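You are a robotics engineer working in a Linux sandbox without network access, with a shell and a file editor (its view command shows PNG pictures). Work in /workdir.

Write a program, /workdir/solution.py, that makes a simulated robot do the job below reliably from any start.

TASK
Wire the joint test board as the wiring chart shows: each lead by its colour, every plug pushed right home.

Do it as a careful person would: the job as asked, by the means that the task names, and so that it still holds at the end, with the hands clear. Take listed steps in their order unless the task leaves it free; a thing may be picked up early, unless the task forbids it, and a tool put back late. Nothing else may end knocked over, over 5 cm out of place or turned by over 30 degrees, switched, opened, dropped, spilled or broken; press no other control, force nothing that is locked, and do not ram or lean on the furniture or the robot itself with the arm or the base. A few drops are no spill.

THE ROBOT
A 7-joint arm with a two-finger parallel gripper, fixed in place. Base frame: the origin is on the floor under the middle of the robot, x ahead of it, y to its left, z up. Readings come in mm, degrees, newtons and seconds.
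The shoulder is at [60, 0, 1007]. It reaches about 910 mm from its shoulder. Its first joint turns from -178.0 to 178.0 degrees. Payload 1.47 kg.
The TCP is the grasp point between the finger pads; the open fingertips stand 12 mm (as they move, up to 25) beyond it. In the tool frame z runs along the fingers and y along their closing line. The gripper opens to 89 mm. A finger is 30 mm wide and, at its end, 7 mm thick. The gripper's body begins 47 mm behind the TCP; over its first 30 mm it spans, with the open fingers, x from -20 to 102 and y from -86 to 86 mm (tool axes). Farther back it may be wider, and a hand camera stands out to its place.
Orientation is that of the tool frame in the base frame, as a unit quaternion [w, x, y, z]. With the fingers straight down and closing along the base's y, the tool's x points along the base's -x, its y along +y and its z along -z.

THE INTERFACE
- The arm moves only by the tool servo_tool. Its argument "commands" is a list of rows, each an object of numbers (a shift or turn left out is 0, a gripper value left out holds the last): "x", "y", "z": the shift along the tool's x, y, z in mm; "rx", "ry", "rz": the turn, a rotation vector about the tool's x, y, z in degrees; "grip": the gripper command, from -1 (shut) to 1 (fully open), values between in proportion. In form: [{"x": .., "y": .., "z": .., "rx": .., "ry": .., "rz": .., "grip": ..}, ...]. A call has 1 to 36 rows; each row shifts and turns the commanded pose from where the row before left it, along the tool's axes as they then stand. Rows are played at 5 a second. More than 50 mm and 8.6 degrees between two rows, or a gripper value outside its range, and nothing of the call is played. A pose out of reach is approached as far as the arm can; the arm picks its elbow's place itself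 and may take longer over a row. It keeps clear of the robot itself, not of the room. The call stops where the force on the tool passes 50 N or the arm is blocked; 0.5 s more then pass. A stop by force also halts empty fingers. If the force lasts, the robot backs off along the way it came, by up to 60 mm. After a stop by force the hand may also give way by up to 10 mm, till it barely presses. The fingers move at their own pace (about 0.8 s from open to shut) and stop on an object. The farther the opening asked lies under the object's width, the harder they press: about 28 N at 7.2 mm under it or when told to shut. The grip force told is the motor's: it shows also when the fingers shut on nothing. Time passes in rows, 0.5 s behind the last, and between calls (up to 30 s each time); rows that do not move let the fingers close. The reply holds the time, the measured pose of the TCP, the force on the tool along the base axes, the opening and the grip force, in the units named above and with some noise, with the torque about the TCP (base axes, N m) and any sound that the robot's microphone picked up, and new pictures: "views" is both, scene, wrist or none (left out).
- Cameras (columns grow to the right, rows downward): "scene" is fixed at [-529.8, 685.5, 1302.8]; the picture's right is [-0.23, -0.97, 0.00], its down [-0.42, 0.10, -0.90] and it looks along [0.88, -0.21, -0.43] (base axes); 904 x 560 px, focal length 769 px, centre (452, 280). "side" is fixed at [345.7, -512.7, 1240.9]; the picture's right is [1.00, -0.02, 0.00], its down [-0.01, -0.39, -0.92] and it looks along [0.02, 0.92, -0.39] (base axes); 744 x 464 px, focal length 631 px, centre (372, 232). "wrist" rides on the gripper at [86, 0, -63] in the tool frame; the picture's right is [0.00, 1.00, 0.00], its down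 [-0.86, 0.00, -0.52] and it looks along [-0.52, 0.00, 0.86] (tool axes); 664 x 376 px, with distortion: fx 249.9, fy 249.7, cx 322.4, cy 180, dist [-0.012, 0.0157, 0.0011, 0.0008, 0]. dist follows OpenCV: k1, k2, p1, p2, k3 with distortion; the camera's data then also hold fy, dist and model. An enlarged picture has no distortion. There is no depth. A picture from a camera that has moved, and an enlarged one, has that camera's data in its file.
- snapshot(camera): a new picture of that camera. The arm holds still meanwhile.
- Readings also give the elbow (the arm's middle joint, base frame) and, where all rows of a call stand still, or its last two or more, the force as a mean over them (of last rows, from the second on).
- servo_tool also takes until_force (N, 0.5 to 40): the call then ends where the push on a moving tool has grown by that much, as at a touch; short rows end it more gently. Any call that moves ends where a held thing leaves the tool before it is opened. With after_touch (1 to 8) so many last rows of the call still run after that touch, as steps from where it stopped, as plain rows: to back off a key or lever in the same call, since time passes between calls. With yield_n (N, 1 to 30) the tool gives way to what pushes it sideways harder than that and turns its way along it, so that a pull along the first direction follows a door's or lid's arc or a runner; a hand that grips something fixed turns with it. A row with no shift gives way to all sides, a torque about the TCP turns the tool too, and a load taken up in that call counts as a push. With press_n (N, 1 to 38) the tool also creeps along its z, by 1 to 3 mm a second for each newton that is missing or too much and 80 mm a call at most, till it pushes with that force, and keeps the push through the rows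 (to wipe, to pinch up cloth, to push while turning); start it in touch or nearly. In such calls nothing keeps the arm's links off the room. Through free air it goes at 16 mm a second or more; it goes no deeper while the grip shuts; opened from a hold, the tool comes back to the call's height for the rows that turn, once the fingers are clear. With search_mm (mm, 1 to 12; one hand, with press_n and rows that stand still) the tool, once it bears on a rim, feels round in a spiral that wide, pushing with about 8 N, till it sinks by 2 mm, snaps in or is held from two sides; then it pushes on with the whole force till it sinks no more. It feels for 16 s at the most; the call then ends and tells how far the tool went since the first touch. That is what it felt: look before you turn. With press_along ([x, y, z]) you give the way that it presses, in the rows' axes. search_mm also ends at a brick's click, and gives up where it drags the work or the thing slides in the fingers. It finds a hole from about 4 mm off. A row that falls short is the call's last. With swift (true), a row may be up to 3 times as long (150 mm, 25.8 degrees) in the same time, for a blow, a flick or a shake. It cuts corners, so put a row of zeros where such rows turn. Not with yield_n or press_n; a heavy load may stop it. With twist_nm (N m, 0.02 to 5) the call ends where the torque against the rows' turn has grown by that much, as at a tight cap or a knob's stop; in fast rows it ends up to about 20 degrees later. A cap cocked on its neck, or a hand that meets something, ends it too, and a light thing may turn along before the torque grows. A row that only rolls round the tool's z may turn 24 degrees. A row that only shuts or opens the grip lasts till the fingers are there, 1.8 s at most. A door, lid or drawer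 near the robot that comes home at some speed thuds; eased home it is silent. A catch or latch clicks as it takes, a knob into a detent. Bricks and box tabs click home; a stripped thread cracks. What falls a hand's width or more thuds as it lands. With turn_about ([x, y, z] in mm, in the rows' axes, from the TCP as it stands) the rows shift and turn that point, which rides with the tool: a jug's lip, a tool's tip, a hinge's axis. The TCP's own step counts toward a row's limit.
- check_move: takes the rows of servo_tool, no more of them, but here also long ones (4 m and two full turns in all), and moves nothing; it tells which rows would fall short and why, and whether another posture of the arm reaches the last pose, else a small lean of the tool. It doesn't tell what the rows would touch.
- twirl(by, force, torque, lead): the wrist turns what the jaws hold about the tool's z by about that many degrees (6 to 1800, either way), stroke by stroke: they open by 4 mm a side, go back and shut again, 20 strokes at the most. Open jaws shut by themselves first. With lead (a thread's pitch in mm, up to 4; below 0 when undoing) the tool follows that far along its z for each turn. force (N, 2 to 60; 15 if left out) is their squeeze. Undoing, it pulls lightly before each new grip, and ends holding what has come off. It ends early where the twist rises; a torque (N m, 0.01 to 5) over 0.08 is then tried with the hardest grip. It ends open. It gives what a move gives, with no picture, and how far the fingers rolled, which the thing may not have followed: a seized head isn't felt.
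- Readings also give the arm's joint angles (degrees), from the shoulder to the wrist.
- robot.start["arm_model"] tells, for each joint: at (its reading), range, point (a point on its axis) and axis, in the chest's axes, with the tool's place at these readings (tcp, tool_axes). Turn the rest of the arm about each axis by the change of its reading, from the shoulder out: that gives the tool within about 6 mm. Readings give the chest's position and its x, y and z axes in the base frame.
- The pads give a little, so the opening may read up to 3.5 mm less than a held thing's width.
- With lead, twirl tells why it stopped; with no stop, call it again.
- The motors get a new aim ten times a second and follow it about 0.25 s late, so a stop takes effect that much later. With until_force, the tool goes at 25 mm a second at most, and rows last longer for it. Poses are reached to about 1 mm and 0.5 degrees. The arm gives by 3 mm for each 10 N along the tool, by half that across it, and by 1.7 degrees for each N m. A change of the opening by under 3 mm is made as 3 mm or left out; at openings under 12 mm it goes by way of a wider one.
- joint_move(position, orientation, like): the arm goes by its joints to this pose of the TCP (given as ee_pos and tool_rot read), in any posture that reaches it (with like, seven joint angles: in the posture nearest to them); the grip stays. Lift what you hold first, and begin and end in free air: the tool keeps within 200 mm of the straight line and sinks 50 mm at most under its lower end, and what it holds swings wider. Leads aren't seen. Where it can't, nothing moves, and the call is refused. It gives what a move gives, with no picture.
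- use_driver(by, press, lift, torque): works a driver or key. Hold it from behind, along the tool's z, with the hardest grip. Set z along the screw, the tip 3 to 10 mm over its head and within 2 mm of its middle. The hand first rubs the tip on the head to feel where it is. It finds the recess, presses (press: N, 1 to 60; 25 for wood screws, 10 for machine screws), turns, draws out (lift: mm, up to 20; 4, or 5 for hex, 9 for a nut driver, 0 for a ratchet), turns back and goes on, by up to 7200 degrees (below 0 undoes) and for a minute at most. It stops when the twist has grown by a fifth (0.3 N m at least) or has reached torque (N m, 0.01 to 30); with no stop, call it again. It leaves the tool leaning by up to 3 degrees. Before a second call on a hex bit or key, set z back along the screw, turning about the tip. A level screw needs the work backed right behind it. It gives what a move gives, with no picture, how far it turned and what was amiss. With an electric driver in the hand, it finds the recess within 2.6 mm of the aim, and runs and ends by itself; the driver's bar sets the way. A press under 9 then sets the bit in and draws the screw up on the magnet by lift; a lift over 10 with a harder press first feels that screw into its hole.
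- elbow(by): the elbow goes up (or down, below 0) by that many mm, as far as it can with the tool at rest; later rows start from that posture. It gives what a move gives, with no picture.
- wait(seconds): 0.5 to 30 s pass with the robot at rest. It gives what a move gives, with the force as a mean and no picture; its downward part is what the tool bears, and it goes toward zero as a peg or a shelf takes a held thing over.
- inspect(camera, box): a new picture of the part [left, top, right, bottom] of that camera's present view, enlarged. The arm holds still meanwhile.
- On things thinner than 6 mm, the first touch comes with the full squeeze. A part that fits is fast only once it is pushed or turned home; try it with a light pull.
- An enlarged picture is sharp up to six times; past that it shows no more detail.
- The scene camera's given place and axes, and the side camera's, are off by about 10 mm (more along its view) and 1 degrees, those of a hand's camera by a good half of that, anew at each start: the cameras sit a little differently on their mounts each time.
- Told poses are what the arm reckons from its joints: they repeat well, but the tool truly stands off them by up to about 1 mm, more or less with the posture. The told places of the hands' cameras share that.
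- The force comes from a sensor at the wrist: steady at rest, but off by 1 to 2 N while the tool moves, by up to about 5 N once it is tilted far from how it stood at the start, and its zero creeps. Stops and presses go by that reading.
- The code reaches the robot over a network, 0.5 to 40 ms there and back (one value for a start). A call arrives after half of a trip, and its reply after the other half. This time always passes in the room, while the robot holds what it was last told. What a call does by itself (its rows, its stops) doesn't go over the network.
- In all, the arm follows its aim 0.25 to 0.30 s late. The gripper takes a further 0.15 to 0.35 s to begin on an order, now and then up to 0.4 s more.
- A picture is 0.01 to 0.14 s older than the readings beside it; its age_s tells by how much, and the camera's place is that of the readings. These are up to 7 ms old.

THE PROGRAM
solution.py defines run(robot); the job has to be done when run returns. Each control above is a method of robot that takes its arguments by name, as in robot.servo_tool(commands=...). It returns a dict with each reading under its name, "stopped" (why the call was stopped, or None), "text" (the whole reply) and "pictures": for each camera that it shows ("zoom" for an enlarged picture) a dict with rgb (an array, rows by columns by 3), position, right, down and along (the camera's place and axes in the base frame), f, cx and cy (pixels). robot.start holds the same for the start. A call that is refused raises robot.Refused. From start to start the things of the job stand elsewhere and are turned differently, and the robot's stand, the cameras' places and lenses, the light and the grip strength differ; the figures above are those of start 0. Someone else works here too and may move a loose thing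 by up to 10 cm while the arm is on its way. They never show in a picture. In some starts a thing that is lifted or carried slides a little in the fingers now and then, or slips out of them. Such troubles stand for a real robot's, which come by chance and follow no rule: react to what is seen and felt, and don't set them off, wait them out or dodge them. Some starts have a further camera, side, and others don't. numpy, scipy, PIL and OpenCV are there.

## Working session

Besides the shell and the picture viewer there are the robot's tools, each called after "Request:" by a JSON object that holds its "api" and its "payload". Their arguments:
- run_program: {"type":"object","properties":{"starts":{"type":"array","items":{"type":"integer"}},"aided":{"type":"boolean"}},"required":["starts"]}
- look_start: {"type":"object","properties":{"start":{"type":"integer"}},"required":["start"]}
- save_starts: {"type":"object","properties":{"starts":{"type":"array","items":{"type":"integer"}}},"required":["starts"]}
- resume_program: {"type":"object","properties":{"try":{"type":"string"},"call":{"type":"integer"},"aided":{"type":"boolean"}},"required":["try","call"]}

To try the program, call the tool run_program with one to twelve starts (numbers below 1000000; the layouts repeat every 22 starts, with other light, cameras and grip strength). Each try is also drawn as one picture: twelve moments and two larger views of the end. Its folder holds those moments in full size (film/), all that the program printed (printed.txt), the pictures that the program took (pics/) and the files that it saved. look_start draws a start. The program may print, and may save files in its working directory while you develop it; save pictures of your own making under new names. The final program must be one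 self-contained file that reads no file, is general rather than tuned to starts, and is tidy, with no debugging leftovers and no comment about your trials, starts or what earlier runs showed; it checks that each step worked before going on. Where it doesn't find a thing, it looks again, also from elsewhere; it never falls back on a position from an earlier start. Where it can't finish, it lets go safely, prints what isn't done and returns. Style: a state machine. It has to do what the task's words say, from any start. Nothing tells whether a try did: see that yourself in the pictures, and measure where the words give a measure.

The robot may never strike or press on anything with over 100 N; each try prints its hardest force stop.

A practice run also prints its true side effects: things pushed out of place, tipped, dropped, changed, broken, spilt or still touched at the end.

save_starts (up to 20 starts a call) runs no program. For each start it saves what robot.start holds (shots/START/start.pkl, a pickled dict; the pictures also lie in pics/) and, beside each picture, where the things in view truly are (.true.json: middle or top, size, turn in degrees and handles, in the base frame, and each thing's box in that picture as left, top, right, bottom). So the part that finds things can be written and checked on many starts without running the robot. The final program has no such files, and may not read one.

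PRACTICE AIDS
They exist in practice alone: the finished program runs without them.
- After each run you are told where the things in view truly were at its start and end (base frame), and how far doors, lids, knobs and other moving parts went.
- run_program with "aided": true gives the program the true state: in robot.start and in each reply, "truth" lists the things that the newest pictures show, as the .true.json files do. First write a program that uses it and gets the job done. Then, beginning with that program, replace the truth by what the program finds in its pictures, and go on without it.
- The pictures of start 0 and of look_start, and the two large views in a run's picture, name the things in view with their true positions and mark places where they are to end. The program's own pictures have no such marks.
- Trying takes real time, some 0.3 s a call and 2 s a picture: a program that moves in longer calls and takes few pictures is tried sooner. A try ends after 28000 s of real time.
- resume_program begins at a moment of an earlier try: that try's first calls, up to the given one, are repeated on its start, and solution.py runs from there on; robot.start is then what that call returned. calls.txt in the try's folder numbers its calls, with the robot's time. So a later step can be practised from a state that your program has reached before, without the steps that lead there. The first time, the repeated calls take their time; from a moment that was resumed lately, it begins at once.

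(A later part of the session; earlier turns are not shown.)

```bash
cd /workdir && cat src/d_job.py src/dev_log.py mk.sh
```

```text
# ----------------------------------------------------------------------------------- the job

LEAN = 28  # the fingers' best lean over a plug's cable: the hand then clears the board's other plugs
ARCHES = 205  # how high the wired cables stand over the table
TAIL_DROP, TAIL_REACH = 325, 60  # how far below and ahead of the fingers a lifted lead's other plug hangs

Grasp = namedtuple("Grasp", "cost plug frame tool")  # the kind of plug as it is gripped, its pose and the tool's
Seat = namedtuple("Seat", "plug pose")  # the kind of plug as it was gripped, and its pose in the board's frame


def grasp_of(plug, lean, depth):
    """The tool in a plug's frame. The fingers end just behind its front face, depth mm past its underside."""
    c, s = math.cos(math.radians(lean)), math.sin(math.radians(lean))
    return Pose(turn(Y, -lean), [3 + FINGER_HALF_WIDTH * c + FINGER_TIP * s, 0,
                                 plug.height / 2 - 0.7 + depth - FINGER_TIP * c - FINGER_HALF_WIDTH * s])


class Job:
    """The state machine: each state is a method that returns the next one."""

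    def __init__(self, robot):
        self.robot = robot
        self.arm = Arm(robot)
        self.board = self.table = None
        self.seated = {}  # socket: Seat
        self.tries = Counter()
        self.colour = self.socket = None  # the lead at work, and the socket that it goes to next
        self.expected = None  # where its loose plug should lie
        self.spots = []  # resting places that have been tried for that plug
        self.misses = []  # grasps of it that came to nothing
        self.views, self.others = [], []  # the views of the plug found, and the poses of those beside it
        self.grasp = None
        self.plug = self.held = None  # the kind of plug in the fingers, and its pose in the tool's frame
        self.target = None  # its pose when it is home

    def run(self):
        state = self.survey
        try:
            while state:
                state = state()
        except self.robot.Refused as refusal:
            print(f"The robot refused an order: {refusal}")
            self.let_go()
            self.finish()

    # Helpers

    @property
    def anchor(self):
        """The socket that already holds the lead's other plug, if any."""
        return next((name for name in WIRING[self.colour] if name in self.seated), None)

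    def holding(self):
        return abs(self.arm.width - self.plug.width) < 2.5

    def mark_obstacles(self, loose=()):
        self.table.set_plugs([self.board @ seat.pose for seat in self.seated.values()] + list(loose))

    def travel(self, goal, then=None, height=ARCHES):
        top = self.table.top if self.table else self.arm.kinematics.shoulder[2] - SHOULDER_OVER_TABLE
        return self.arm.travel(goal, top + height, then)

    def viewpoint(self, target, axes, height, back=0, side=0):
        """The tool's pose that puts the camera that far over, behind and beside the target."""
        across = axes[:, 1]
        camera = target + height * UP + side * across - back * np.cross(UP, across)
        return Pose(axes, camera - axes @ self.arm.mount.place)

    def look_down(self, target, height, sides, span=None):
        """Views of the target from places side by side above it."""
        bearing, options = self.arm.kinematics.bearing(target), []
        for swing, tilt in itertools.product((0, 25, -25, 55, -55), (20, 8, 34, 48)):
            back = height * math.tan(math.radians(tilt - 20))
            poses = [self.viewpoint(target, attitude(bearing + swing, tilt), height, back, side) for side in sides]
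            options.append((self.arm.strain(*poses) + abs(tilt - 20) / 4 + abs(swing) / 10, poses))
            if options[-1][0] < 8:
                break
        poses = sorted(min(options, key=lambda option: option[0])[1],
                       key=lambda pose: np.linalg.norm(pose.place - self.arm.pose.place))
        views = [self.arm.look(target, span) for pose in poses if self.travel(pose)]
        for view in views if self.table else ():
            self.table.update(view)
        return views

    def let_go(self):
        """Opens the fingers and draws them out from under the cable."""
        arm, self.held = self.arm, None
        arm.grip(OPENING)
        ends = [arm.pose.backed(distance).shifted(distance / 5 * UP) for distance in (100, 70, 45)]
        arm.move(next((end for end in ends if arm.strain(end) < MOST_STRAIN), ends[-1]), step=16)

    def feel_height(self, board):
        """The table's height, by a light touch on the board; None if that is not felt where it should be."""
        arm = self.arm
        touch = board @ Pose(attitude(90, 0), BARE_SPOT + FINGER_TIP * UP)
        if not self.travel(touch.shifted(12 * UP), height=0):
            return None
        arm.move(touch.shifted(-9 * UP), step=1.2, until_force=5)
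        stopped, rise = arm.reading["stopped"], arm.pose.place[2] + 1.6 - touch.place[2]  # the arm gives a little
        arm.move(touch.shifted(50 * UP), step=15)
        return board.place[2] + rise if stopped and abs(rise) < 7 else None

    def plan_insertion(self, plug, held, tail=None):
        """The best way round for a plug, held so, to stand in its socket: (cost, the plug's pose) or None.

        The hand is to stay off the tail, the place of the lead's other plug.
        """
        swings = range(-75, 76, 15) if not plug.keyed else (0,) if plug == PLUGS[plug.colour] else (-90, 90)
        socket, options = np.array(SOCKETS[self.socket]), []
        for swing in swings:
            target = self.board @ Pose(attitude(90 + swing, 90), socket)
            tool = target @ held.inverse()
            heights = self.table.height_over(tool.outer(HAND))
            room = heights[HAND[:, 2] < 0].min()
            cost = 0.08 * abs(swing) + max(15 - room, 0)
            if tail is not None:
                apart = wrap(swing - 90 - azimuth_of(self.board.inner(tail) - socket))
                cost += 0.3 * max(55 - abs(apart), 0)
            if heights[HAND[:, 2] >= 0].min() > 0 and room > -3:
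                options.append((cost, target, tool))
        best = None
        for cost, target, tool in sorted(options, key=lambda option: option[0]):
            if best and cost > best[0]:
                break
            strain = self.arm.strain(tool, tool.shifted(60 * UP))
            if strain < MOST_STRAIN and not (best and cost + strain > best[0]):
                best = cost + strain, target
        return best

    def plan_grasp(self, pose, like=None):
        """The best Grasp of a plug that is free, within reach and lets it be plugged in, or None."""
        options, whole = [], PLUGS[self.colour]
        for face, roll in itertools.product(range(0, 360, 90), (0, -10, 10, -20, 20, -30, 30)):
            frame = pose.turned(X, face + roll)
            plug = sideways(whole) if face % 180 else whole
            if frame.axes[2, 2] > 0.3:
                continue
            for lean, depth in itertools.product((LEAN, 24, 20, 16, 11, 5, 34), (6, 4.5, 3, 1.5, 0, -1.5, -3)):
                tool = frame @ grasp_of(plug, lean, depth)
                cost = (0.4 * abs(roll) + 20 * abs(frame.axes[2, 1]) + 0.8 * abs(lean - LEAN) + 0.7 * (6 - depth)
                        + 4 * max(-depth, 0) + 8 * (plug != whole) + (tool.angle_to(like) / 4 if like else 0)
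                        + sum(12 for miss in self.misses if miss.tool.angle_to(tool) < 7))
                options.append((cost, plug, lean, depth, frame, tool))
        best, reached, insertions = None, set(), {}
        for cost, plug, lean, depth, frame, tool in sorted(options, key=lambda option: option[0]):
            if best and cost > best.cost - 3:
                break
            if (id(frame), lean) in reached or self.table.clearance(tool) < 0:
                continue
            reached.add((id(frame), lean))
            strain = self.arm.strain(tool, tool.backed(50))
            if strain < MOST_STRAIN and (plug, lean) not in insertions:
                insertions[plug, lean] = self.plan_insertion(plug, grasp_of(plug, lean, 1.5).inverse())
            if strain < MOST_STRAIN and insertions[plug, lean]:
                cost += (strain + insertions[plug, lean][0]) / 3
                if not (best and cost > best.cost):
                    best = Grasp(cost, plug, frame, tool)
        return best

    def is_loose(self, fit):
        """Whether a plug that was seen may be the lead's loose one."""
        place = self.board.inner(fit.pose.place)
        misses = sum(np.linalg.norm(miss.frame.place - fit.pose.place) < 10 for miss in self.misses)
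        return (misses < (3 if fit.score > 0.72 else 1)
                and all(np.linalg.norm(place - seat.pose.place) > 22 for seat in self.seated.values())
                and not (self.anchor and np.linalg.norm(place - SOCKETS[self.anchor]) > 370))

    def look_closer(self):
        """Plans the grasp anew with a view from here. Tells whether the plug is still there to be taken."""
        plug, frame = PLUGS[self.colour], self.grasp.frame
        guess = frame if self.grasp.plug == plug else frame.turned(X, 90)
        view = PlugView(self.arm.look(guess.outer(MIDDLE), 120), plug, self.board)
        fit = fit_any_roll(self.views + [view], guess)
        shifted = fit_nearby(view, fit.pose)
        if shifted.score > max(fit.scores[-1] + 0.15, 0.65):
            self.views, fit = [], shifted
        self.views.append(view)
        grasp = fit.scores[-1] > 0.45 and self.plan_grasp(fit.pose, self.grasp.tool)
        self.grasp = grasp or self.grasp
        return bool(grasp)

    def sight_socket(self):
        """Sets the target right by the socket plates that show near it."""
        view, shifts = self.arm.look(self.target.place), []
        for name, pixel in find_plates(view, self.board, SOCKETS.keys() - self.seated.keys(), 5).items():
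            socket = self.board.outer(SOCKETS[name])
            if np.linalg.norm(socket - self.target.place) < 130:
                shifts.append(view.on_level(pixel, socket[2]) - socket)
        if shifts:
            self.target = self.target.shifted(np.median(shifts, 0))

    def over(self, height):
        """The tool's pose that holds the plug's tip so high over its socket."""
        return self.target.shifted((self.plug.pin + height) * UP) @ self.held.inverse()

    def take_seated(self, name):
        """Takes hold of the plug in that socket. Tells whether there is one; None if it can't be reached."""
        seat = self.seated.pop(name)
        self.mark_obstacles()
        self.seated[name], self.plug = seat, seat.plug
        for lean in (LEAN, 34, 20, 40):
            grasp = grasp_of(seat.plug, lean, 3)
            tool = self.board @ seat.pose @ grasp
            if self.table.clearance(tool) > -1 and self.arm.strain(tool, tool.backed(60)) < np.inf:
                self.arm.grip(OPENING)
                if not self.travel(tool.backed(60), tool):
                    return None
                if not self.arm.move(tool, step=6, until_force=10):
                    self.let_go()
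                    return None
                self.arm.grip(0)
                self.held = grasp.inverse()
                return self.holding()
        return None

    # States

    def survey(self):
        """Finds the board and measures it, and with it the wrist camera's mounting."""
        self.tries["survey"] += 1
        if self.tries["survey"] > 4:
            return self.finish
        arm, shoulder = self.arm, self.arm.kinematics.shoulder
        guess = spot_board(View(self.robot.snapshot(camera="scene")["pictures"]["scene"]), shoulder)
        places = [pose.place for pose in (guess, self.board) if pose]
        places += [shoulder + 540 * heading(bearing) - SHOULDER_OVER_TABLE * UP for bearing in (60, 10, 110, -40)]
        arm.grip(0)
        for place in places:
            views = self.look_down(place, 400, [0], 750)
            board = views and spot_board(views[0], shoulder)
            if board:
                break
        else:
            return self.survey
        middle = board.outer([0, 0, 45])
        bearing = arm.kinematics.bearing(middle)
        for swing, tilt, back, side in ((-35, 15, -20, -60), (-10, 45, 150, -50), (15, 38, 90, 110), (40, 22, 10, 40)):
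            if self.travel(arm.eased(self.viewpoint(middle, attitude(bearing + swing, tilt), 290, back, side))):
                views.append(arm.look(middle, 420))
        free = [name for name in SOCKETS if name not in self.seated]
        known_error = arm.mount_error if self.board else None
        for reach in (13, 5, 2):
            sightings = [(view, find_plates(view, board, free, reach)) for view in views[1:]]
            if sum(len(plates) for _, plates in sightings) < 5:
                return self.choose if self.board else self.survey
            board, error, misfit = fit_board(board, sightings, known_error)
        if misfit > 0.7:
            return self.survey
        height = self.table.top if self.table else self.feel_height(board)
        if height is not None:
            board = board.shifted((height - board.place[2]) * UP)
            board, error, _ = fit_board(board, sightings, known_error, height_slack=0.1)
        arm.mount_error, arm.gain, self.board, self.table = error, views[0].gain, board, Table(board)
        views[0].pose = views[0].told @ error
        self.table.update(views[0])
        return self.map_table

    def map_table(self):
        """Looks beside the board for the mat that the leads lie on."""
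        for local in ((280, -60, 0), (-300, -60, 0)):
            self.look_down(self.board.outer(local), 400, [0])
            if self.table.mat_middle() is not None:
                break
        return self.choose

    def choose(self):
        """Takes up the next socket that lacks its plug."""
        self.tries["survey"] = 0
        for colour, sockets in WIRING.items():
            free = [name for name in sockets if name not in self.seated]
            if free and self.tries[colour] < 12:
                if colour != self.colour:
                    self.expected, self.spots, self.misses = None, [], []
                self.colour, self.socket = colour, free[0]
                self.tries[colour] += 1
                return self.find
        return self.check

    def find(self):
        """Looks for a loose plug of the lead, first where it should be and then farther afield."""
        places = [] if self.expected is None else [(self.expected, 320)]
        if self.anchor:
            socket = np.array(SOCKETS[self.anchor]) * (1, 1, 0)
            places += [(self.board.outer(socket + shift), 540) for shift in ((90, -90, 0), (-110, -90, 0), (0, 90, 0))]
        else:
            mat = self.table.mat_middle()
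            places += [] if mat is None else [(mat - 40 * self.board.axes[:, 1], 520)]
            places += [(self.board.outer(local), 540)
                       for local in ((220, -110, 0), (0, -90, 0), (480, -60, 0), (260, 90, 0), (0, 90, 0))]
< truncated lines 292-302 >
...re, 0)
                    options.append((grasp.cost + doubt + self.board.inner(fit.pose.place)[0] / 25, grasp, others))
            if options:
                _, self.grasp, self.others = min(options, key=lambda option: option[0])
                self.expected = self.grasp.frame.place
                return self.pick
            if self.anchor and any(fit.score > 0.75 for fit in fits):
                break
        if self.anchor:
            return self.unplug
        self.tries[self.colour] += 3
        self.expected, self.misses = None, []
        return self.choose

    def pick(self):
        """Comes close, makes sure of how the plug lies now and takes it."""
        arm = self.arm
        self.mark_obstacles(self.others)
        arm.grip(OPENING)
        ready = self.travel(self.grasp.tool.backed(50), self.grasp.tool) and self.look_closer()
        for _ in range(3):
            before = self.grasp.tool
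            if ready and before.angle_to(arm.pose) > 15:
                ready = arm.move(arm.pose.shifted(20 * UP)) and self.travel(before.backed(50), before, 30)
            ready = ready and arm.move(before.backed(18), step=12) and self.look_closer()
            if not ready or np.linalg.norm(before.place - self.grasp.tool.place) < 7:
                break
        else:
            ready = False
        if ready and arm.move(self.grasp.tool.backed(14), self.grasp.tool, step=5, until_force=10):
            arm.grip(0)
            self.plug, frame = self.grasp.plug, self.grasp.frame
            if abs(arm.width - self.plug.height) < abs(arm.width - self.plug.width):
                self.plug = sideways(self.plug)
            if abs(arm.width - self.plug.width) < 1:
                self.held = arm.pose.inverse() @ frame
                self.held.place[1] = 0
                return self.carry if self.anchor else self.lay_tail
        self.misses.append(self.grasp)
        self.let_go()
        return self.choose

    def lay_tail(self):
        """Lifts the lead by its first plug till the other one hangs free, and lays that down near the socket."""
        arm, table, start = self.arm, self.table, self.arm.pose
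        plan = self.plan_insertion(self.plug, self.held)
        spot = table.resting_place(self.socket, wrap(plan[1].azimuth - table.yaw - 180) if plan else -90, self.spots)
        self.spots.append(spot)
        outward = azimuth_of(self.board.inner(spot) - SOCKETS[self.socket])
        bearing = arm.kinematics.bearing(spot)
        azimuth = bearing + np.clip(wrap(table.yaw + max(outward, -20) - bearing), -125, 125)
        touch = Pose(attitude(azimuth, 0), spot - TAIL_REACH * heading(azimuth) + TAIL_DROP * UP)
        high = Pose(attitude(start.azimuth, 0), np.r_[start.place[:2], touch.place[2] + 55] + 30 * self.board.axes[:, 1])
        low = Pose(attitude(azimuth, 15), spot - 165 * heading(azimuth) + 190 * UP)
        stages = [([start.shifted(30 * UP), arm.eased(high)], dict(step=5, until_force=15)),
                  ([arm.eased(touch.shifted(55 * UP))], dict(step=26, ease=12)),
                  ([arm.eased(touch), arm.eased(low)], dict(step=12, ease=8))]
        for poses, options in stages:
            arm.move(*poses, **options)
            if not self.holding():
                return self.dropped
            if arm.reading["stopped"]:
                return self.put_back
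        self.expected, self.misses = spot, []
        return self.carry

    def carry(self):
        """Turns the plug upright and brings it over its socket."""
        if self.anchor:
            self.arm.move(self.arm.pose.shifted(35 * UP), step=10)
        self.mark_obstacles()
        plan = self.plan_insertion(self.plug, self.held, None if self.anchor else self.expected)
        self.target = plan and plan[1]
        there = plan and self.travel(self.over(40), self.over(0), 105)
        if not self.holding():
            return self.dropped
        if not there:
            return self.put_back if self.anchor else self.set_down
        self.sight_socket()
        return self.insert

    def insert(self):
        """Sees how the plug sits in the fingers, sets it upright over the socket and presses it home."""
        arm, pin = self.arm, self.plug.pin
        arm.move(self.over(14), step=5, until_force=10)
        for _ in range(4):
            if not self.holding():
                return self.dropped
            guess = arm.pose @ self.held
            fit = fit_held(PlugView(arm.look(guess.outer(MIDDLE), 76), self.plug, self.board, held=True), guess)
            if fit.score < 0.5:
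                continue
            self.held = arm.pose.inverse() @ fit.pose
            if self.table.clearance(self.over(-pin)) < -4:
                break
            if fit.pose.angle_to(guess) > 12:
                arm.move(self.over(14), step=8)
            elif arm.move(self.over(3), step=4, until_force=10):
                snapped = arm.press_down(23, search_mm=4)
                if not snapped and self.holding() and arm.pose.place[2] < self.over(-3).place[2]:
                    snapped = arm.press_down(30)
                if snapped:
                    self.seated[self.socket] = Seat(self.plug, self.board.inverse() @ self.target)
                    self.misses = []
                    self.let_go()
                    return self.choose
                arm.move(arm.pose.shifted(pin * UP), self.over(14), step=5)
        if not self.holding():
            return self.dropped
        return self.put_back if self.anchor else self.set_down

    def put_back(self):
        """Takes the plug back over the place where it was picked up."""
        place = self.grasp.tool
        self.travel(place.shifted(60 * UP), place, 105)
        self.misses.append(self.grasp)
        self.expected = place.place * (1, 1, 0) + self.table.top * UP
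        return self.set_down

    def set_down(self):
        """Lowers the plug till it touches and lets go of it, to begin anew."""
        arm = self.arm
        height = self.table.height_over(arm.pose.outer(HAND)).min()
        arm.move(arm.pose.shifted(-max(height - 1, 0) * UP), step=4, until_force=4)
        self.let_go()
        return self.survey

    def dropped(self):
        """The plug has slipped out of the fingers: it is to be looked for under them."""
        self.expected, self.misses = self.arm.pose.place * (1, 1, 0) + self.table.top * UP, []
        self.let_go()
        return self.choose

    def unplug(self):
        """The lead's loose plug can't be had where it lies: draws the other one again, to lay it down anew."""
        arm, name = self.arm, self.anchor
        self.misses = []
        taken = self.take_seated(name)
        if taken is None:
            return self.choose
        drawn = arm.pose.shifted(30 * UP)
        if taken and not (arm.move(drawn, step=1.2) or arm.move(drawn, step=1.2)):
            self.let_go()
            return self.choose
        del self.seated[name]
        self.socket = name
        if not self.holding():
            return self.dropped
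        self.grasp = Grasp(0, self.plug, arm.pose @ self.held, arm.pose)
        self.travel(arm.eased(Pose(attitude(arm.pose.azimuth, 10), arm.pose.place + 50 * UP)), height=105)
        return self.lay_tail

    def check(self):
        """Looks at the finished board, and presses again each plug that isn't seen to be home."""
        self.tries["check"] += 1
        if self.tries["check"] > 3 or not self.seated:
            return self.finish
        views = self.look_down(self.board.outer([0, -20, 60]), 290, (-130, 130), 400)
        for name, seat in list(self.seated.items()):
            if self.tries[name] or looks_home(views, seat, self.board):
                continue
            self.tries[name] += 1
            taken = self.take_seated(name)
            if taken:
                self.arm.press_down(23)
            if taken is not None:
                self.let_go()
            if taken is False:
                del self.seated[name]
                self.colour, self.tries[name] = None, 0
            return self.choose
        return self.finish

    def finish(self):
        """Takes the hand clear and tells what isn't done."""
        if self.table and self.arm.pose.place[2] < self.table.top + ARCHES:
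            self.travel(self.arm.eased(self.arm.pose.shifted(150 * UP)))
        for colour, sockets in WIRING.items():
            for name in sockets:
                if name not in self.seated:
                    print(f"Not done: no {colour} plug is home in {name}.")


def run(robot):
    Job(robot).run()


# ---- DEV logging
import pickle, time, builtins, traceback
_F = open('dbg.txt', 'a')
def log(*a): builtins.print(*a, file=_F, flush=True)
_P = open('views.pkl', 'ab')
np.set_printoptions(precision=1, suppress=True, linewidth=200)
JOB = None
def _extra(r): return [l[:110] for l in r['text'].split('\n') if l.split(':')[0] not in ('time_s','ee_pos','tool_rot','wrist_force','wrist_torque','width','grip_force','joint angles','elbow','chest position','chest axes',"joints allow a turn about the tool's z of",'mean force')]
def _truth(colour=None):
    return [t for t in JOB.arm.reading.get('truth', []) if t['name'].endswith(' plug') and (colour is None or t['name'] == colour + ' plug')]
def _b(p): return (JOB.board.inner(p) if JOB.board else np.array(p)).round().astype(int).tolist()
def _tl(): return [(_b(t['centre']), t.get('yaw'), t.get('tilt')) for t in _truth(JOB.colour)] if JOB.colour else ''
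NCALL = [0]
class _Robot:
    def __init__(s, r): s._r = r; s.start = r.start; s.Refused = r.Refused
    def __getattr__(s, name):
        f = getattr(s._r, name)
        def g(**k):
            NCALL[0] += 1
            try: d = f(**k)
            except s.Refused as e:
                log('    #%d REFUSED' % NCALL[0], name, str(e)[:200], np.round(k.get('like', []))); raise
            if name in ('inspect', 'snapshot', 'wait'): return d
            JOB.arm.reading = d
            tag = {'joint_move': 'leg', 'servo_tool': 'press' if 'press_n' in k else 'grip' if list(k.get('commands', [{}])[0]) == ['grip'] else 'move'}.get(name, name)
            J = np.round(d['joint angles']).astype(int); p = JOB.arm.pose
            off = ' OFF%d' % np.abs(J - k['like']).max() if 'like' in k and np.abs(J - k['like']).max() > 25 else ''
            log('    #%d' % NCALL[0], tag + off, d['time_s'], _b(d['ee_pos']), 'az%.0f t%.0f' % (wrap(p.azimuth - (JOB.table.yaw if JOB.table else 0)), np.degrees(np.arcsin(p.axes[2, 0]))), 'J', J.tolist(), 'F%.0f' % np.linalg.norm(d['wrist_force']), 'w', d['width'], _extra(d) or '', _tl())
            return d
        return g
_look = Arm.look
NPIC = [0]
def look(self, target=None, span=None):
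    v = _look(self, target, span)
    raw = np.clip(np.rint(v.rgb / v.gain), 0, 255).astype(np.uint8)
    pz = lambda p: None if p is None else (p.axes, p.place)
    pickle.dump(dict(n=NPIC[0], state=JOB.state_name, colour=JOB.colour, socket=JOB.socket, png=cv2.imencode('.png', raw)[1], told=pz(v.told), f=v.focal, centre=v.centre, gain=v.gain,
        err=pz(self.mount_error), tool=pz(self.pose), width=self.width, truth=_truth(), target=target, span=span, board=pz(JOB.board), held=pz(JOB.held), plug=pz(JOB.grasp and JOB.grasp.frame), kind=JOB.plug and tuple(JOB.plug),
        seated={k: (tuple(p.plug), pz(p.pose)) for k, p in JOB.seated.items()}, time=self.reading['time_s']), _P); _P.flush()
    log('    look', NPIC[0], span); NPIC[0] += 1
    return v
Arm.look = look
def _pl(p):
    q = JOB.board.inverse() @ p
    return '%s az%.0f lean%.0f roll%.0f' % (_b(p.outer([11, 0, 0])), azimuth_of(q.axes[:, 0]), np.degrees(np.arcsin(q.axes[2, 0])), np.degrees(np.arctan2(q.axes[2, 1], -q.axes[2, 2])))
def _th(h): return np.degrees(np.arcsin(-h.axes[2, 0]))
def _spy(name, show, owner=None):
    f = getattr(owner, name) if owner else globals()[name]
    def g(*a, **k):
        r = f(*a, **k); log('   >', name, show(r, *a)); return r
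    setattr(owner, name, g) if owner else globals().__setitem__(name, g)
_spy('find_plugs', lambda r, *a: ['%.2f %s' % (f.score, _pl(f.pose)) for f in r])
_spy('fit_nearby', lambda r, v, g: 'alone %.2f %s | joint %s' % (r.score, _pl(r.pose), _pl(g)))
_spy('fit_held', lambda r, v, g: '%.2f theta %.0f from %.0f' % (r.score, _th(JOB.arm.pose.inverse() @ r.pose), _th(JOB.arm.pose.inverse() @ g)) + ' tip moved %s' % (JOB.arm.pose.inner(r.pose.outer([-12, 0, 0])) - JOB.arm.pose.inner(g.outer([-12, 0, 0]))))
_spy('looks_home', lambda r, v, s, b: '%s %s' % (s.plug.colour, r))
_spy('plan_grasp', lambda r, *a: r and 'cost %.0f w%d %s theta %.0f depth %.1f' % (r.cost, r.plug.width, _pl(r.frame), _th(r.tool.inverse() @ r.frame), (r.frame.inner(r.tool.outer([15, 0, 25]))[2] - r.plug.height / 2 + .7)), Job)
_spy('look_closer', lambda r, j: '%s views %d' % (r, len(j.views)), Job)
_spy('sight_socket', lambda r, j: 'shift %s swing %.0f' % (j.board.inner(j.target.place) - SOCKETS[j.socket], wrap(j.target.azimuth - j.table.yaw - 90)), Job)
_move = Arm.move
def move(self, *p, **k):
    r = _move(self, *p, **k)
    if k.get('ease') == 12 and SWING and 'truth' in self.reading:
        for _ in range(5):
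            self.wait(0.7); log('    swing', self.reading['time_s'], _tl())
    return r
Arm.move = move
SWING, LIMIT = True, 950
_spy('feel_height', lambda r, j, b: '%s seen %.1f' % (r, b.place[2]), Job)
_spy('resting_place', lambda r, *a: _b(r), Table)
def run(robot):
    global JOB
    self = JOB = Job(_Robot(robot))
    state = self.survey; trace = []
    if 'RESUME' in globals(): state = RESUME(self)
    while state and self.arm.reading['time_s'] < LIMIT:
        self.state_name = state.__name__
        t = time.process_time()
        log('##', state.__name__, self.colour, self.socket, self.arm.reading['time_s'])
        try: nxt = state()
        except Exception:
            log(traceback.format_exc()); builtins.print('CRASH', traceback.format_exc()[-160:]); return
        if time.process_time() - t > 5: log('  cpu %.1f' % (time.process_time() - t))
        if state.__name__ == 'survey' and self.board: log('board', self.board.place, round(self.table.yaw, 2), 'err', self.arm.mount_error.place, Rotation.from_matrix(self.arm.mount_error.axes).as_rotvec(degrees=True))
        if state.__name__ == 'map_table': cv2.imwrite('map.png', (np.dstack([self.table.bare, self.table.mat, self.table.blocks > 0]) * 255).astype(np.uint8).transpose(1, 0, 2)[::-1])
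        if state.__name__ in ('put_back', 'set_down', 'dropped', 'unplug', 'survey') or state.__name__ in ('pick', 'check') and nxt.__name__ == 'choose': trace.append('%s:%s@%.0f' % (state.__name__, self.colour, self.arm.reading['time_s']))
        state = nxt
    builtins.print('t', self.arm.reading['time_s'], *trace)
#!/bin/bash
# build solution.py from the sources plus optional dev hooks
cd /workdir/src; cat a_base.py b_table.py c_plugs.py d_job.py "$@" > ../solution.py
```

```bash
cd /workdir && sed -n 286,312p src/d_job.py; ls; ls tmp | head -100; cat tmp/sm.py; cat tmp/tl.py; cat tmp/sh.sh; cat tmp/vw.py; cat tmp/dv.py
```

```text
            places += [(self.board.outer(socket + shift), 540) for shift in ((90, -90, 0), (-110, -90, 0), (0, 90, 0))]
        else:
            mat = self.table.mat_middle()
            places += [] if mat is None else [(mat - 40 * self.board.axes[:, 1], 520)]
            places += [(self.board.outer(local), 540)
                       for local in ((220, -110, 0), (0, -90, 0), (480, -60, 0), (260, 90, 0), (0, 90, 0))]
        for place, span in places:
            plug = PLUGS[self.colour]
            self.views = [PlugView(view, plug, self.board) for view in self.look_down(place, 320, (-110, 110), span)]
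            fits = find_plugs(self.views, self.table, place, span) if len(self.views) == 2 else []
            fits, options = [fit for fit in fits if self.is_loose(fit)], []
            for fit in fits:
                others = [other.pose for other in fits if other is not fit and other.score > 0.7]
                self.mark_obstacles(others)
                grasp = self.plan_grasp(fit.pose)
                if grasp:
                    doubt = 150 * max(0.8 - fit.score, 0)
                    options.append((grasp.cost + doubt + self.board.inner(fit.pose.place)[0] / 25, grasp, others))
            if options:
                _, self.grasp, self.others = min(options, key=lambda option: option[0])
                self.expected = self.grasp.frame.place
                return self.pick
            if self.anchor and any(fit.score > 0.75 for fit in fits):
                break
        if self.anchor:
            return self.unplug
        self.tries[self.colour] += 3
e1.py
e2.py
e3.py
e4.py
e5.py
e6.py
e7.py
lib0.py
mk.sh
pics
runs
shots
solution.py
src
start0
tmp
ba0.py
cal.pkl
dbg.txt
dv.py
f1.txt
f2.txt
f_0.txt
f_12.txt
f_15.txt
f_18.txt
f_2.txt
f_20.txt
f_21.txt
f_4.txt
f_9.txt
fake.py
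lay.py
lay2.py
m1.png
m2.png
mont.py
s1.txt
sh.sh
show.py
sm.py
smoke.py
src_014
t10.py
t11.py
t12.py
t13.py
t14.py
t15.py
t16.py
t17.py
t18.py
t19.py
t2.py
t20.py
t21.py
t22.py
t23.py
t24.py
t25.py
t26.py
t27.py
t28.py
t3.py
t4.py
t5.py
t6.py
t7.py
t8.py
t9.py
t_board.py
tl.py
views.pkl
vw.py
import re,sys
# one line per carry: sm.py RUN [T0 T1]
for r in sys.argv[1].split(','):
    t0,t1=(map(float,sys.argv[2:4]) if len(sys.argv)>3 else (0,1e9)); out=[]; t=0; print('==',r)
    def flush():
        global out
        if out and t0<=t<=t1: print(' '.join(out)[:330])
        out=[]
    last=''
    for l in open(f'/workdir/runs/{r}/dbg.txt'):
        l=l.strip().replace(', ',',')
        if l.startswith('## '):
            p=l.split(); st=p[1]
            if st in('find','check'): flush(); t=float(p[-1]); out=['%.0f %s %s'%(t,p[2][:3],'CHECK' if st=='check' else p[3][:4]+(p[4] if p[3]=='CH' else ''))]
            if st in('put_back','set_down','dropped','unplug','survey','fetch'): out.append(st.upper())
            if st=='carry' and any('spot' in o for o in out):
                m=re.findall(r'\(\[(-?\d+),(-?\d+),(-?\d+)\],[^,]*,(\d+)\)',last)
                if m: out.append('land(%s,%s,%s)t%s'%min(m,key=lambda x:int(x[2])))
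        elif l.startswith('> find_plugs'): out.append('F['+';'.join(re.sub(r' az.* lean(-?\d+).*',r'L\1',x) for x in re.findall(r"'(.*?)'",l)[:2])+']')
        elif l.startswith('> plan_grasp'): g='None' if 'None' in l else re.sub(r'.*cost (\d+) w(\d+).*theta (\d+) depth (\S+)',r'c\1 th\3 d\4',l)
        elif l.startswith('> look_closer'): out.append('+'+l[-1] if 'True' in l else 'LOST('+g+')')
        elif l.startswith('> resting_place'): out.append('spot'+l.split()[-1].replace(',0]',']'))
        elif l.startswith('> sight_socket'): out.append('S:'+re.sub(r' +',' ',l[15:]).replace('shift ','').replace(' 0. ]',']').replace('swing ','sw'))
        elif l.startswith('> fit_held'): out.append('H'+re.sub(r'> fit_held (\S+) theta (\S+).*',r'\1/\2',l))
        elif l.startswith('> looks_home') and 'False' in l: out.append('doubt:'+l.split()[2])
        elif l.startswith('#'):
            last=l
            if ' press ' in l: out.append('SNAP' if 'snap' in l else 'nosnap')
            elif 'REFUSED' in l: out.append('REF')
            elif 'force on the tool passed' in l: out.append('FORCE')
            elif 'out of reach' in l: out.append('short')
            elif 'heard' in l: out.append('<'+re.search(r"heard: ([^']*)",l).group(1)+'>')
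            if ' grip ' in l and out and out[-1][0]=='+': out.append('(%s w%s)'%(g,re.search(r' w (\S+)',l).group(1)))
    flush()
import re,sys
# tl.py RUN T0 T1 : hand and plug places per call
r,t0,t1=sys.argv[1],float(sys.argv[2]),float(sys.argv[3]); last=None
for l in open(f'/workdir/runs/{r}/dbg.txt'):
    l=l.strip().replace(', ',',')
    m=re.match(r'#(\d+) (\w+)(?: OFF\d+)? (\S+) (\[.*?\]) (az\S+ t\S+) J (\[.*?\]) (F\d+) w (\S+)',l)
    if m:
        last=float(m.group(3))
        if t0<=last<=t1: print(m.group(1),m.group(2),m.group(3),m.group(4),m.group(5),m.group(6) if len(sys.argv)>4 else '',' '.join(a+'t'+c for a,b,c in re.findall(r'\((\[.*?\]),([^,]*),([^,)]*)\)',l)))
    elif 'REFUSED' in l and last and t0<=last<=t1: print(l[:150])
#!/bin/bash
# sh.sh RUN T0 T1 [WIDTH] [SKIP-REGEX]
awk -v a=$2 -v b=$3 '{ if ($1=="##") t=$NF; else if ($1 ~ /^#[0-9]/ && $2!="REFUSED") t=($3 ~ /^OFF/ ? $4 : $3); if (t+0>=a && t+0<=b) print }' /workdir/runs/$1/dbg.txt | grep -Ev "${5:-^XXX}" | sed 's/^ *//; s/, /,/g; s/\.0\b//g' | cut -c1-${4:-170}
import pickle,cv2,sys,glob,numpy as np
sys.path.insert(0,'/workdir/tmp'); from mont import mont
def load(run):
    L=[]
    with open(glob.glob('/workdir/runs/%s/views.pkl'%run)[0],'rb') as f:
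        while True:
            try: L.append(pickle.load(f))
            except EOFError: break
    return L
if __name__=='__main__':
    cols=int(sys.argv[1]); W=int(sys.argv[2]); ims=[]
    for a in sys.argv[3:]:
        run,sel=a.split(':'); L=load(run)
        idx=[i for i,d in enumerate(L) if d['state']==sel] if sel.isalpha() else eval('['+sel+']')
        for i in idx:
            d=L[i]; im=cv2.imdecode(d['png'],1)[...,::-1]; im=cv2.resize(im,(W,W*376//664),interpolation=cv2.INTER_AREA).copy()
            cv2.putText(im,'%s %d %s %s'%(run[-8:],i,d['state'],d['colour']),(3,12),0,0.45,(0,255,255),1); ims.append(im)
    mont(ims,cols,'/workdir/tmp/m1.png')
import sys,os,pickle,time; sys.path.insert(0,'/workdir/tmp')
from vw import load,mont
exec(''.join(open('/workdir/src/'+f).read() for f in ('a_base.py','b_table.py','c_plugs.py','d_job.py')),globals())
np.set_printoptions(precision=1,suppress=True,linewidth=200)
def view(d,err=None,gain='log'):
    R,p=d['told']
    pic=dict(rgb=cv2.imdecode(d['png'],1),right=R[:,0],down=R[:,1],along=R[:,2],position=p,f=d['f'],cx=d['centre'][0],cy=d['centre'][1])
    v=View(pic,Pose(*d['err']) if err is None else err,d['gain'] if isinstance(gain,str) else gain)
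    v.clear[v.cover([Pose(*d['tool']).outer(corners(b)) for b in finger_boxes(d['width'])])]=0
    return v

def tpose(t,pin):
    R = attitude(t['yaw'] + 90, 90 - t['tilt'])
    return Pose(R, np.array(t['centre']) - R[:, 0] * (18 - pin / 2))
def draw(pv,pose,colour,W=280,span=60,like=False,text=''):
    v=pv.view; c=v.project(pose.outer(MIDDLE+4*X)); s=W/(span*v.scale(pose.place))
    M=np.array([[s,0,W/2-s*c[0]],[0,s,W/2-s*c[1]]])
    src=np.dstack([pv.like*255]*3) if like else v.rgb*1.3
    im=cv2.warpAffine(np.clip(src,0,255).astype(np.uint8),M,(W,W),flags=cv2.INTER_CUBIC)[...,::-1].copy()
    P,N=pv.outline(pose)
    for p in v.project(pose.outer(P))[::2]:
        q=M@np.r_[p,1]; cv2.circle(im,(int(q[0]*16),int(q[1]*16)),12,(0,255,0),-1,cv2.LINE_AA,4)
    cv2.putText(im,text,(3,12),0,0.42,(0,255,255),1)
    return im
def rollof(p): return np.degrees(np.arctan2(p.axes[2,1],-p.axes[2,2]))
```

```bash
cd /workdir && cat tmp/t27.py tmp/t28.py; cat tmp/fake.py; cat tmp/smoke.py; nproc
```

```text
from dv import *
import glob
def cases(runs,colour):
    for r in runs:
        for d in load(r):
            if d['state']=='insert' and d['colour']==colour and d['truth']:
                tool=Pose(*d['tool']); guess=tool@Pose(*d['held']); plug=Plug(*d['kind'])
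                t=min([t for t in d['truth'] if t['name']==colour+' plug'],key=lambda t:np.linalg.norm(np.array(t['centre'])-guess.place))
                yield r,d,tool,guess,plug,t
def th(tool,p): return np.degrees(np.arcsin(-(tool.inverse()@p).axes[2,0]))
if __name__=='__main__':
    runs=[p.split('/')[-1] for p in sorted(glob.glob('/workdir/runs/015*'))]
    ims=[]; seen={}
    for r,d,tool,guess,plug,t in cases(runs,'grey'):
        key=(r,d['socket']); seen[key]=seen.get(key,0)+1
        if seen[key]>1: continue
        v=view(d); pv=PlugView(v,plug,Pose(*d['board']),held=True); f=fit_held(pv,guess)
        tilt=lambda p:np.degrees(np.arccos(p.axes[2,0]))
        print(r[-7:],d['n'],plug.width,'fit %.2f th %.0f/%.0f'%(f.score,th(tool,f.pose),th(tool,guess)),'tilt fit %.0f true %s'%(tilt(f.pose),t.get('tilt')),'centre err',guess.axes.T@(f.pose.outer([11,0,0])-t['centre']),'guess err',guess.axes.T@(guess.outer([11,0,0])-t['centre']))
        ims.append(draw(pv,f.pose,None,W=320,span=46,text='%s %d'%(r[-7:],d['n'])))
    print(t)
    mont(ims[:12],4,'/workdir/tmp/m1.png')
from dv import *
import glob
ims=[]
for r,idx in (('015_start2',(18,19,20,23)),('015_start2',(36,37,40,41)),('015_start21',(33,34,37,38))):
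    L=load(r)
    for i in idx:
        d=L[i]; v=view(d); b=Pose(*d['board']); pv=PlugView(v,PLUGS['grey'],b)
        T=[t for t in d['truth'] if t['name']=='grey plug']
        if d['state']=='pick': p=Pose(*d['plug']); t=min(T,key=lambda t:np.linalg.norm(p.place-t['centre']))
        else: t=min(T,key=lambda t:b.inner(np.array(t['centre']))[0]); p=tpose(t,14)
        a=draw(pv,p,None,W=210,span=90,text='%s %d %s'%(r[-3:],i,d['state'])); c=draw(pv,p,None,W=210,span=90,like=True)
        ims.append(np.vstack([a,c]))
mont(ims,6,'/workdir/tmp/m1.png')
from dv import *
import glob,json
class Refused(Exception): pass
class Fake:
    Refused=Refused
    def __init__(s,n):
        s.start=pickle.load(open(f'/workdir/shots/{n}/start.pkl','rb')); s.k=Kinematics(s.start)
        s.j=np.array(s.start['joint angles'],float); s.w=88.8; s.t=0; s.inhand=0; s.log=[]; s.p=s.k.pose(s.j); s.notes=[]
    def reply(s,text=''):
        x,y,z,w=Rotation.from_matrix(s.p.axes).as_quat()
        return {'ee_pos':s.p.place.tolist(),'tool_rot':[w,x,y,z],'joint angles':s.j.tolist(),'width':s.w,'stopped':None,'text':text,'time_s':s.t}
    def servo_tool(s,commands,**o):
        assert len(commands)<=36
        p=s.p; worst=0; jump=0
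        for r in commands:
            v=np.array([r.get(k,0) for k in ('x','y','z','rx','ry','rz')]); assert np.linalg.norm(v[:3])<=50 and np.linalg.norm(v[3:])<=8.6,v
            p=p@small_pose(v); j,st=s.k.solve(p,s.j[None]); jump=max(jump,np.abs(j[0]-s.j).max()); s.j=j[0]; worst=max(worst,st[0]); s.t+=0.2
            if 'grip' in r: s.w=max((r['grip']+1)*44.5,s.inhand)
        s.p=p if st[0]<np.inf else s.k.pose(s.j); s.t+=0.5
        if worst>60 or jump>25: s.notes.append('%s servo strain %.0f jump %.0f J%s'%(s.state,worst,jump,s.j.round()))
        return s.reply('heard: snap' if 'press_n' in o else '')
    def joint_move(s,position,orientation,like):
        w,x,y,z=orientation; p=Pose(Rotation.from_quat([x,y,z,w]).as_matrix(),position)
        j,st=s.k.solve(p,np.array([like])); d=np.abs(j[0]-s.j).max()
        if st[0]==np.inf or d>80: s.notes.append('%s leg strain %.0f d %.0f J%s'%(s.state,st[0],d,j[0].round()))
        s.j=j[0]; s.p=p; s.t+=1.5; s.legs=getattr(s,'legs',0)+1
        return s.reply()
    def wait(s,seconds): s.t+=seconds; return s.reply()
    def snapshot(s,camera): return s.start
def truths(n):
    T=[]
    for f in glob.glob(f'/workdir/shots/{n}/pics/*.true.json'):
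        d=json.load(open(f)); T+=(d if isinstance(d,list) else d.get('things',[]))
    return T
def trial(n,verbose=False):
    R=Fake(n); job=Job(R); arm=job.arm; T=truths(n)
    b=spot_board(View(R.start['pictures']['scene']),arm.kinematics.shoulder)
    if b is None: print(n,'no board'); return
    mat=[t for t in T if t['name']=='kitting board'][0]; M=Pose(turn(UP,mat['yaw']),mat['centre'])
    P={c:[t for t in T if t['name']==c+' plug'] for c in PLUGS}
    edge=min(np.dot(t['centre'],heading(45)) for c in P for t in P[c])-50
    b=b.shifted(heading(45)*25); edge=b.place@heading(45)-195
    Arm.look=lambda self,*a:R.log.append(('look',R.state))
    def survey():
        job.look_down(b.place,400,[0]); middle=b.outer([0,0,45]); bearing=arm.kinematics.bearing(middle)
        for swing, tilt, back, side in ((-35, 15, -20, -60), (-10, 45, 150, -50), (15, 38, 90, 110), (40, 22, 10, 40)):
            if not job.travel(arm.eased(job.viewpoint(middle, attitude(bearing + swing, tilt), 290, back, side))): R.notes.append('survey view missed')
        job.board=b; job.table=t=Table(b); pts=b.outer(t.cells); l=M.inner(pts)
        t.mat=(np.abs(l[...,0])<190)&(np.abs(l[...,1])<115); t.bare=(pts@heading(45)>edge)&(t.blocks==0); t.ground=np.maximum(t.blocks,t.mat*8); t.update=lambda v:None
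        return job.map_table
    job.survey=survey
    def fp(views,table,place,span):
        if job.anchor:
            az=azimuth_of(b.outer(SOCKETS[job.anchor])-job.spots[-1]); lean=int(os.environ.get('LEAN',20))
            p=Pose(attitude(az,lean),job.spots[-1]+UP*(table.at(table.ground,job.spots[-1])+5+10*math.sin(math.radians(lean)))); return [Fit(.9,p,[.9,.9])]
        return [Fit(.9,tpose(t,PLUGS[job.colour].pin).shifted(UP*(b.place[2]-750)),[.9,.9]) for t in P[job.colour][:2]]
    import dv; G=vars(dv); G['find_plugs']=fp; G['PlugView']=lambda *a,**k:None; G['looks_home']=lambda *a:True
    G['fit_held']=lambda v,g:Fit(.9,g,[.9]); 
    def lc(): R.inhand=job.grasp.plug.width; return True
    job.look_closer=lc
    job.sight_socket=lambda:None
    st=job.survey; out=[]; t0=time.time()
    while st:
        R.state=st.__name__; nx=st()
        if R.state=='find' and nx==job.pick: g=job.grasp; out.append('%s g%.0f th%.0f'%(job.colour[0],g.cost,np.degrees(np.arcsin(-(g.tool.inverse()@g.frame).axes[2,0]))))
        if R.state=='lay_tail': out[-1]+=' spot%s'%b.inner(job.spots[-1])[:2].round().astype(int)
        if R.state=='carry' and job.target: out[-1]+=' sw%.0f J6=%.0f'%(wrap(job.target.azimuth-job.table.yaw-90),R.j[5])
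        if R.state in('put_back','set_down','unplug','dropped'): out.append(R.state.upper())
        st=nx
    print(n,'yaw %.0f r %.0f t %.0f legs %d cpu %.0f'%(job.table.yaw,np.hypot(*b.place[:2]),R.t,R.legs,time.time()-t0),' | '.join(out) if verbose else '')
    for x in R.notes[:6]: print('    ',x)
for n in sys.argv[2:]: trial(int(n),sys.argv[1]=='v')
import sys,os,random; sys.argv=sys.argv[:1]+['q']+sys.argv[1:1]; N=int(os.environ.get('N',0)); random.seed(int(os.environ.get('SEED',0)))
from fake import *
os.chdir('/tmp'); open('dbg.txt','w'); open('views.pkl','w')
G={}; src=open('/workdir/solution.py').read(); exec(src,G)
R=Fake(N); pic=R.start['pictures']['wrist']; T=truths(N); R.state=''
mount=R.p.inverse()@View(pic).pose
def inspect(camera,box):
    assert box[2]>box[0] and box[3]>box[1] and min(box)>=0,box
    c=R.p@mount; return {'pictures':{'zoom':dict(pic,position=c.place,right=c.axes[:,0],down=c.axes[:,1],along=c.axes[:,2])}}
R.inspect=inspect; r0=R.reply
def reply(text=''):
    if 'snap' in text and random.random()<0.3: text=''
    if R.inhand and random.random()<0.01: R.inhand=0; R.w=0 if R.w<20 else R.w
    return dict(r0(text),wrist_force=[0,0,0])
R.reply=reply
b=spot_board(View(R.start['pictures']['scene']),R.k.shoulder).shifted(heading(45)*25); GP=G['Pose']; b=GP(b.axes,b.place)
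def over(name,f):
    g=G[name]
    def h(*a,**k): return f(g(*a,**k),*a)
    G[name]=h
over('spot_board',lambda r,*a:b)
over('find_plates',lambda r,v,bd,names,reach:{n:v.project(b.outer(SOCKETS[n])) for n in names} if random.random()<0.9 else {})
def fp(r,views,table,place,span):
    job=G['JOB']; table.bare[:]=b.outer(table.cells)@heading(45)>b.place@heading(45)-195
    if random.random()<0.35: return []
    if job.anchor:
        sp=job.spots[-1] if job.spots else b.outer([0,-150,0])
        p=GP(attitude(azimuth_of(b.outer(SOCKETS[job.anchor])-sp),20),sp+UP*16); return [G['Fit'](.9,p,[.9,.9])]
    return [G['Fit'](.9,GP(*(lambda p:(p.axes,p.place))(tpose(t,10))),[.9,.9]) for t in T if t['name']==job.colour+' plug'][:2]
over('find_plugs',fp)
def far(r,v,g): R.inhand=G['JOB'].grasp.plug.width if G['JOB'].grasp else 0; return G['Fit'](.9,g,[.9])
over('fit_any_roll',far); over('fit_held',lambda r,v,g:G['Fit'](.9,g,[.9])); over('looks_home',lambda r,*a:random.random()<0.8)
G['run'](R)
2
```

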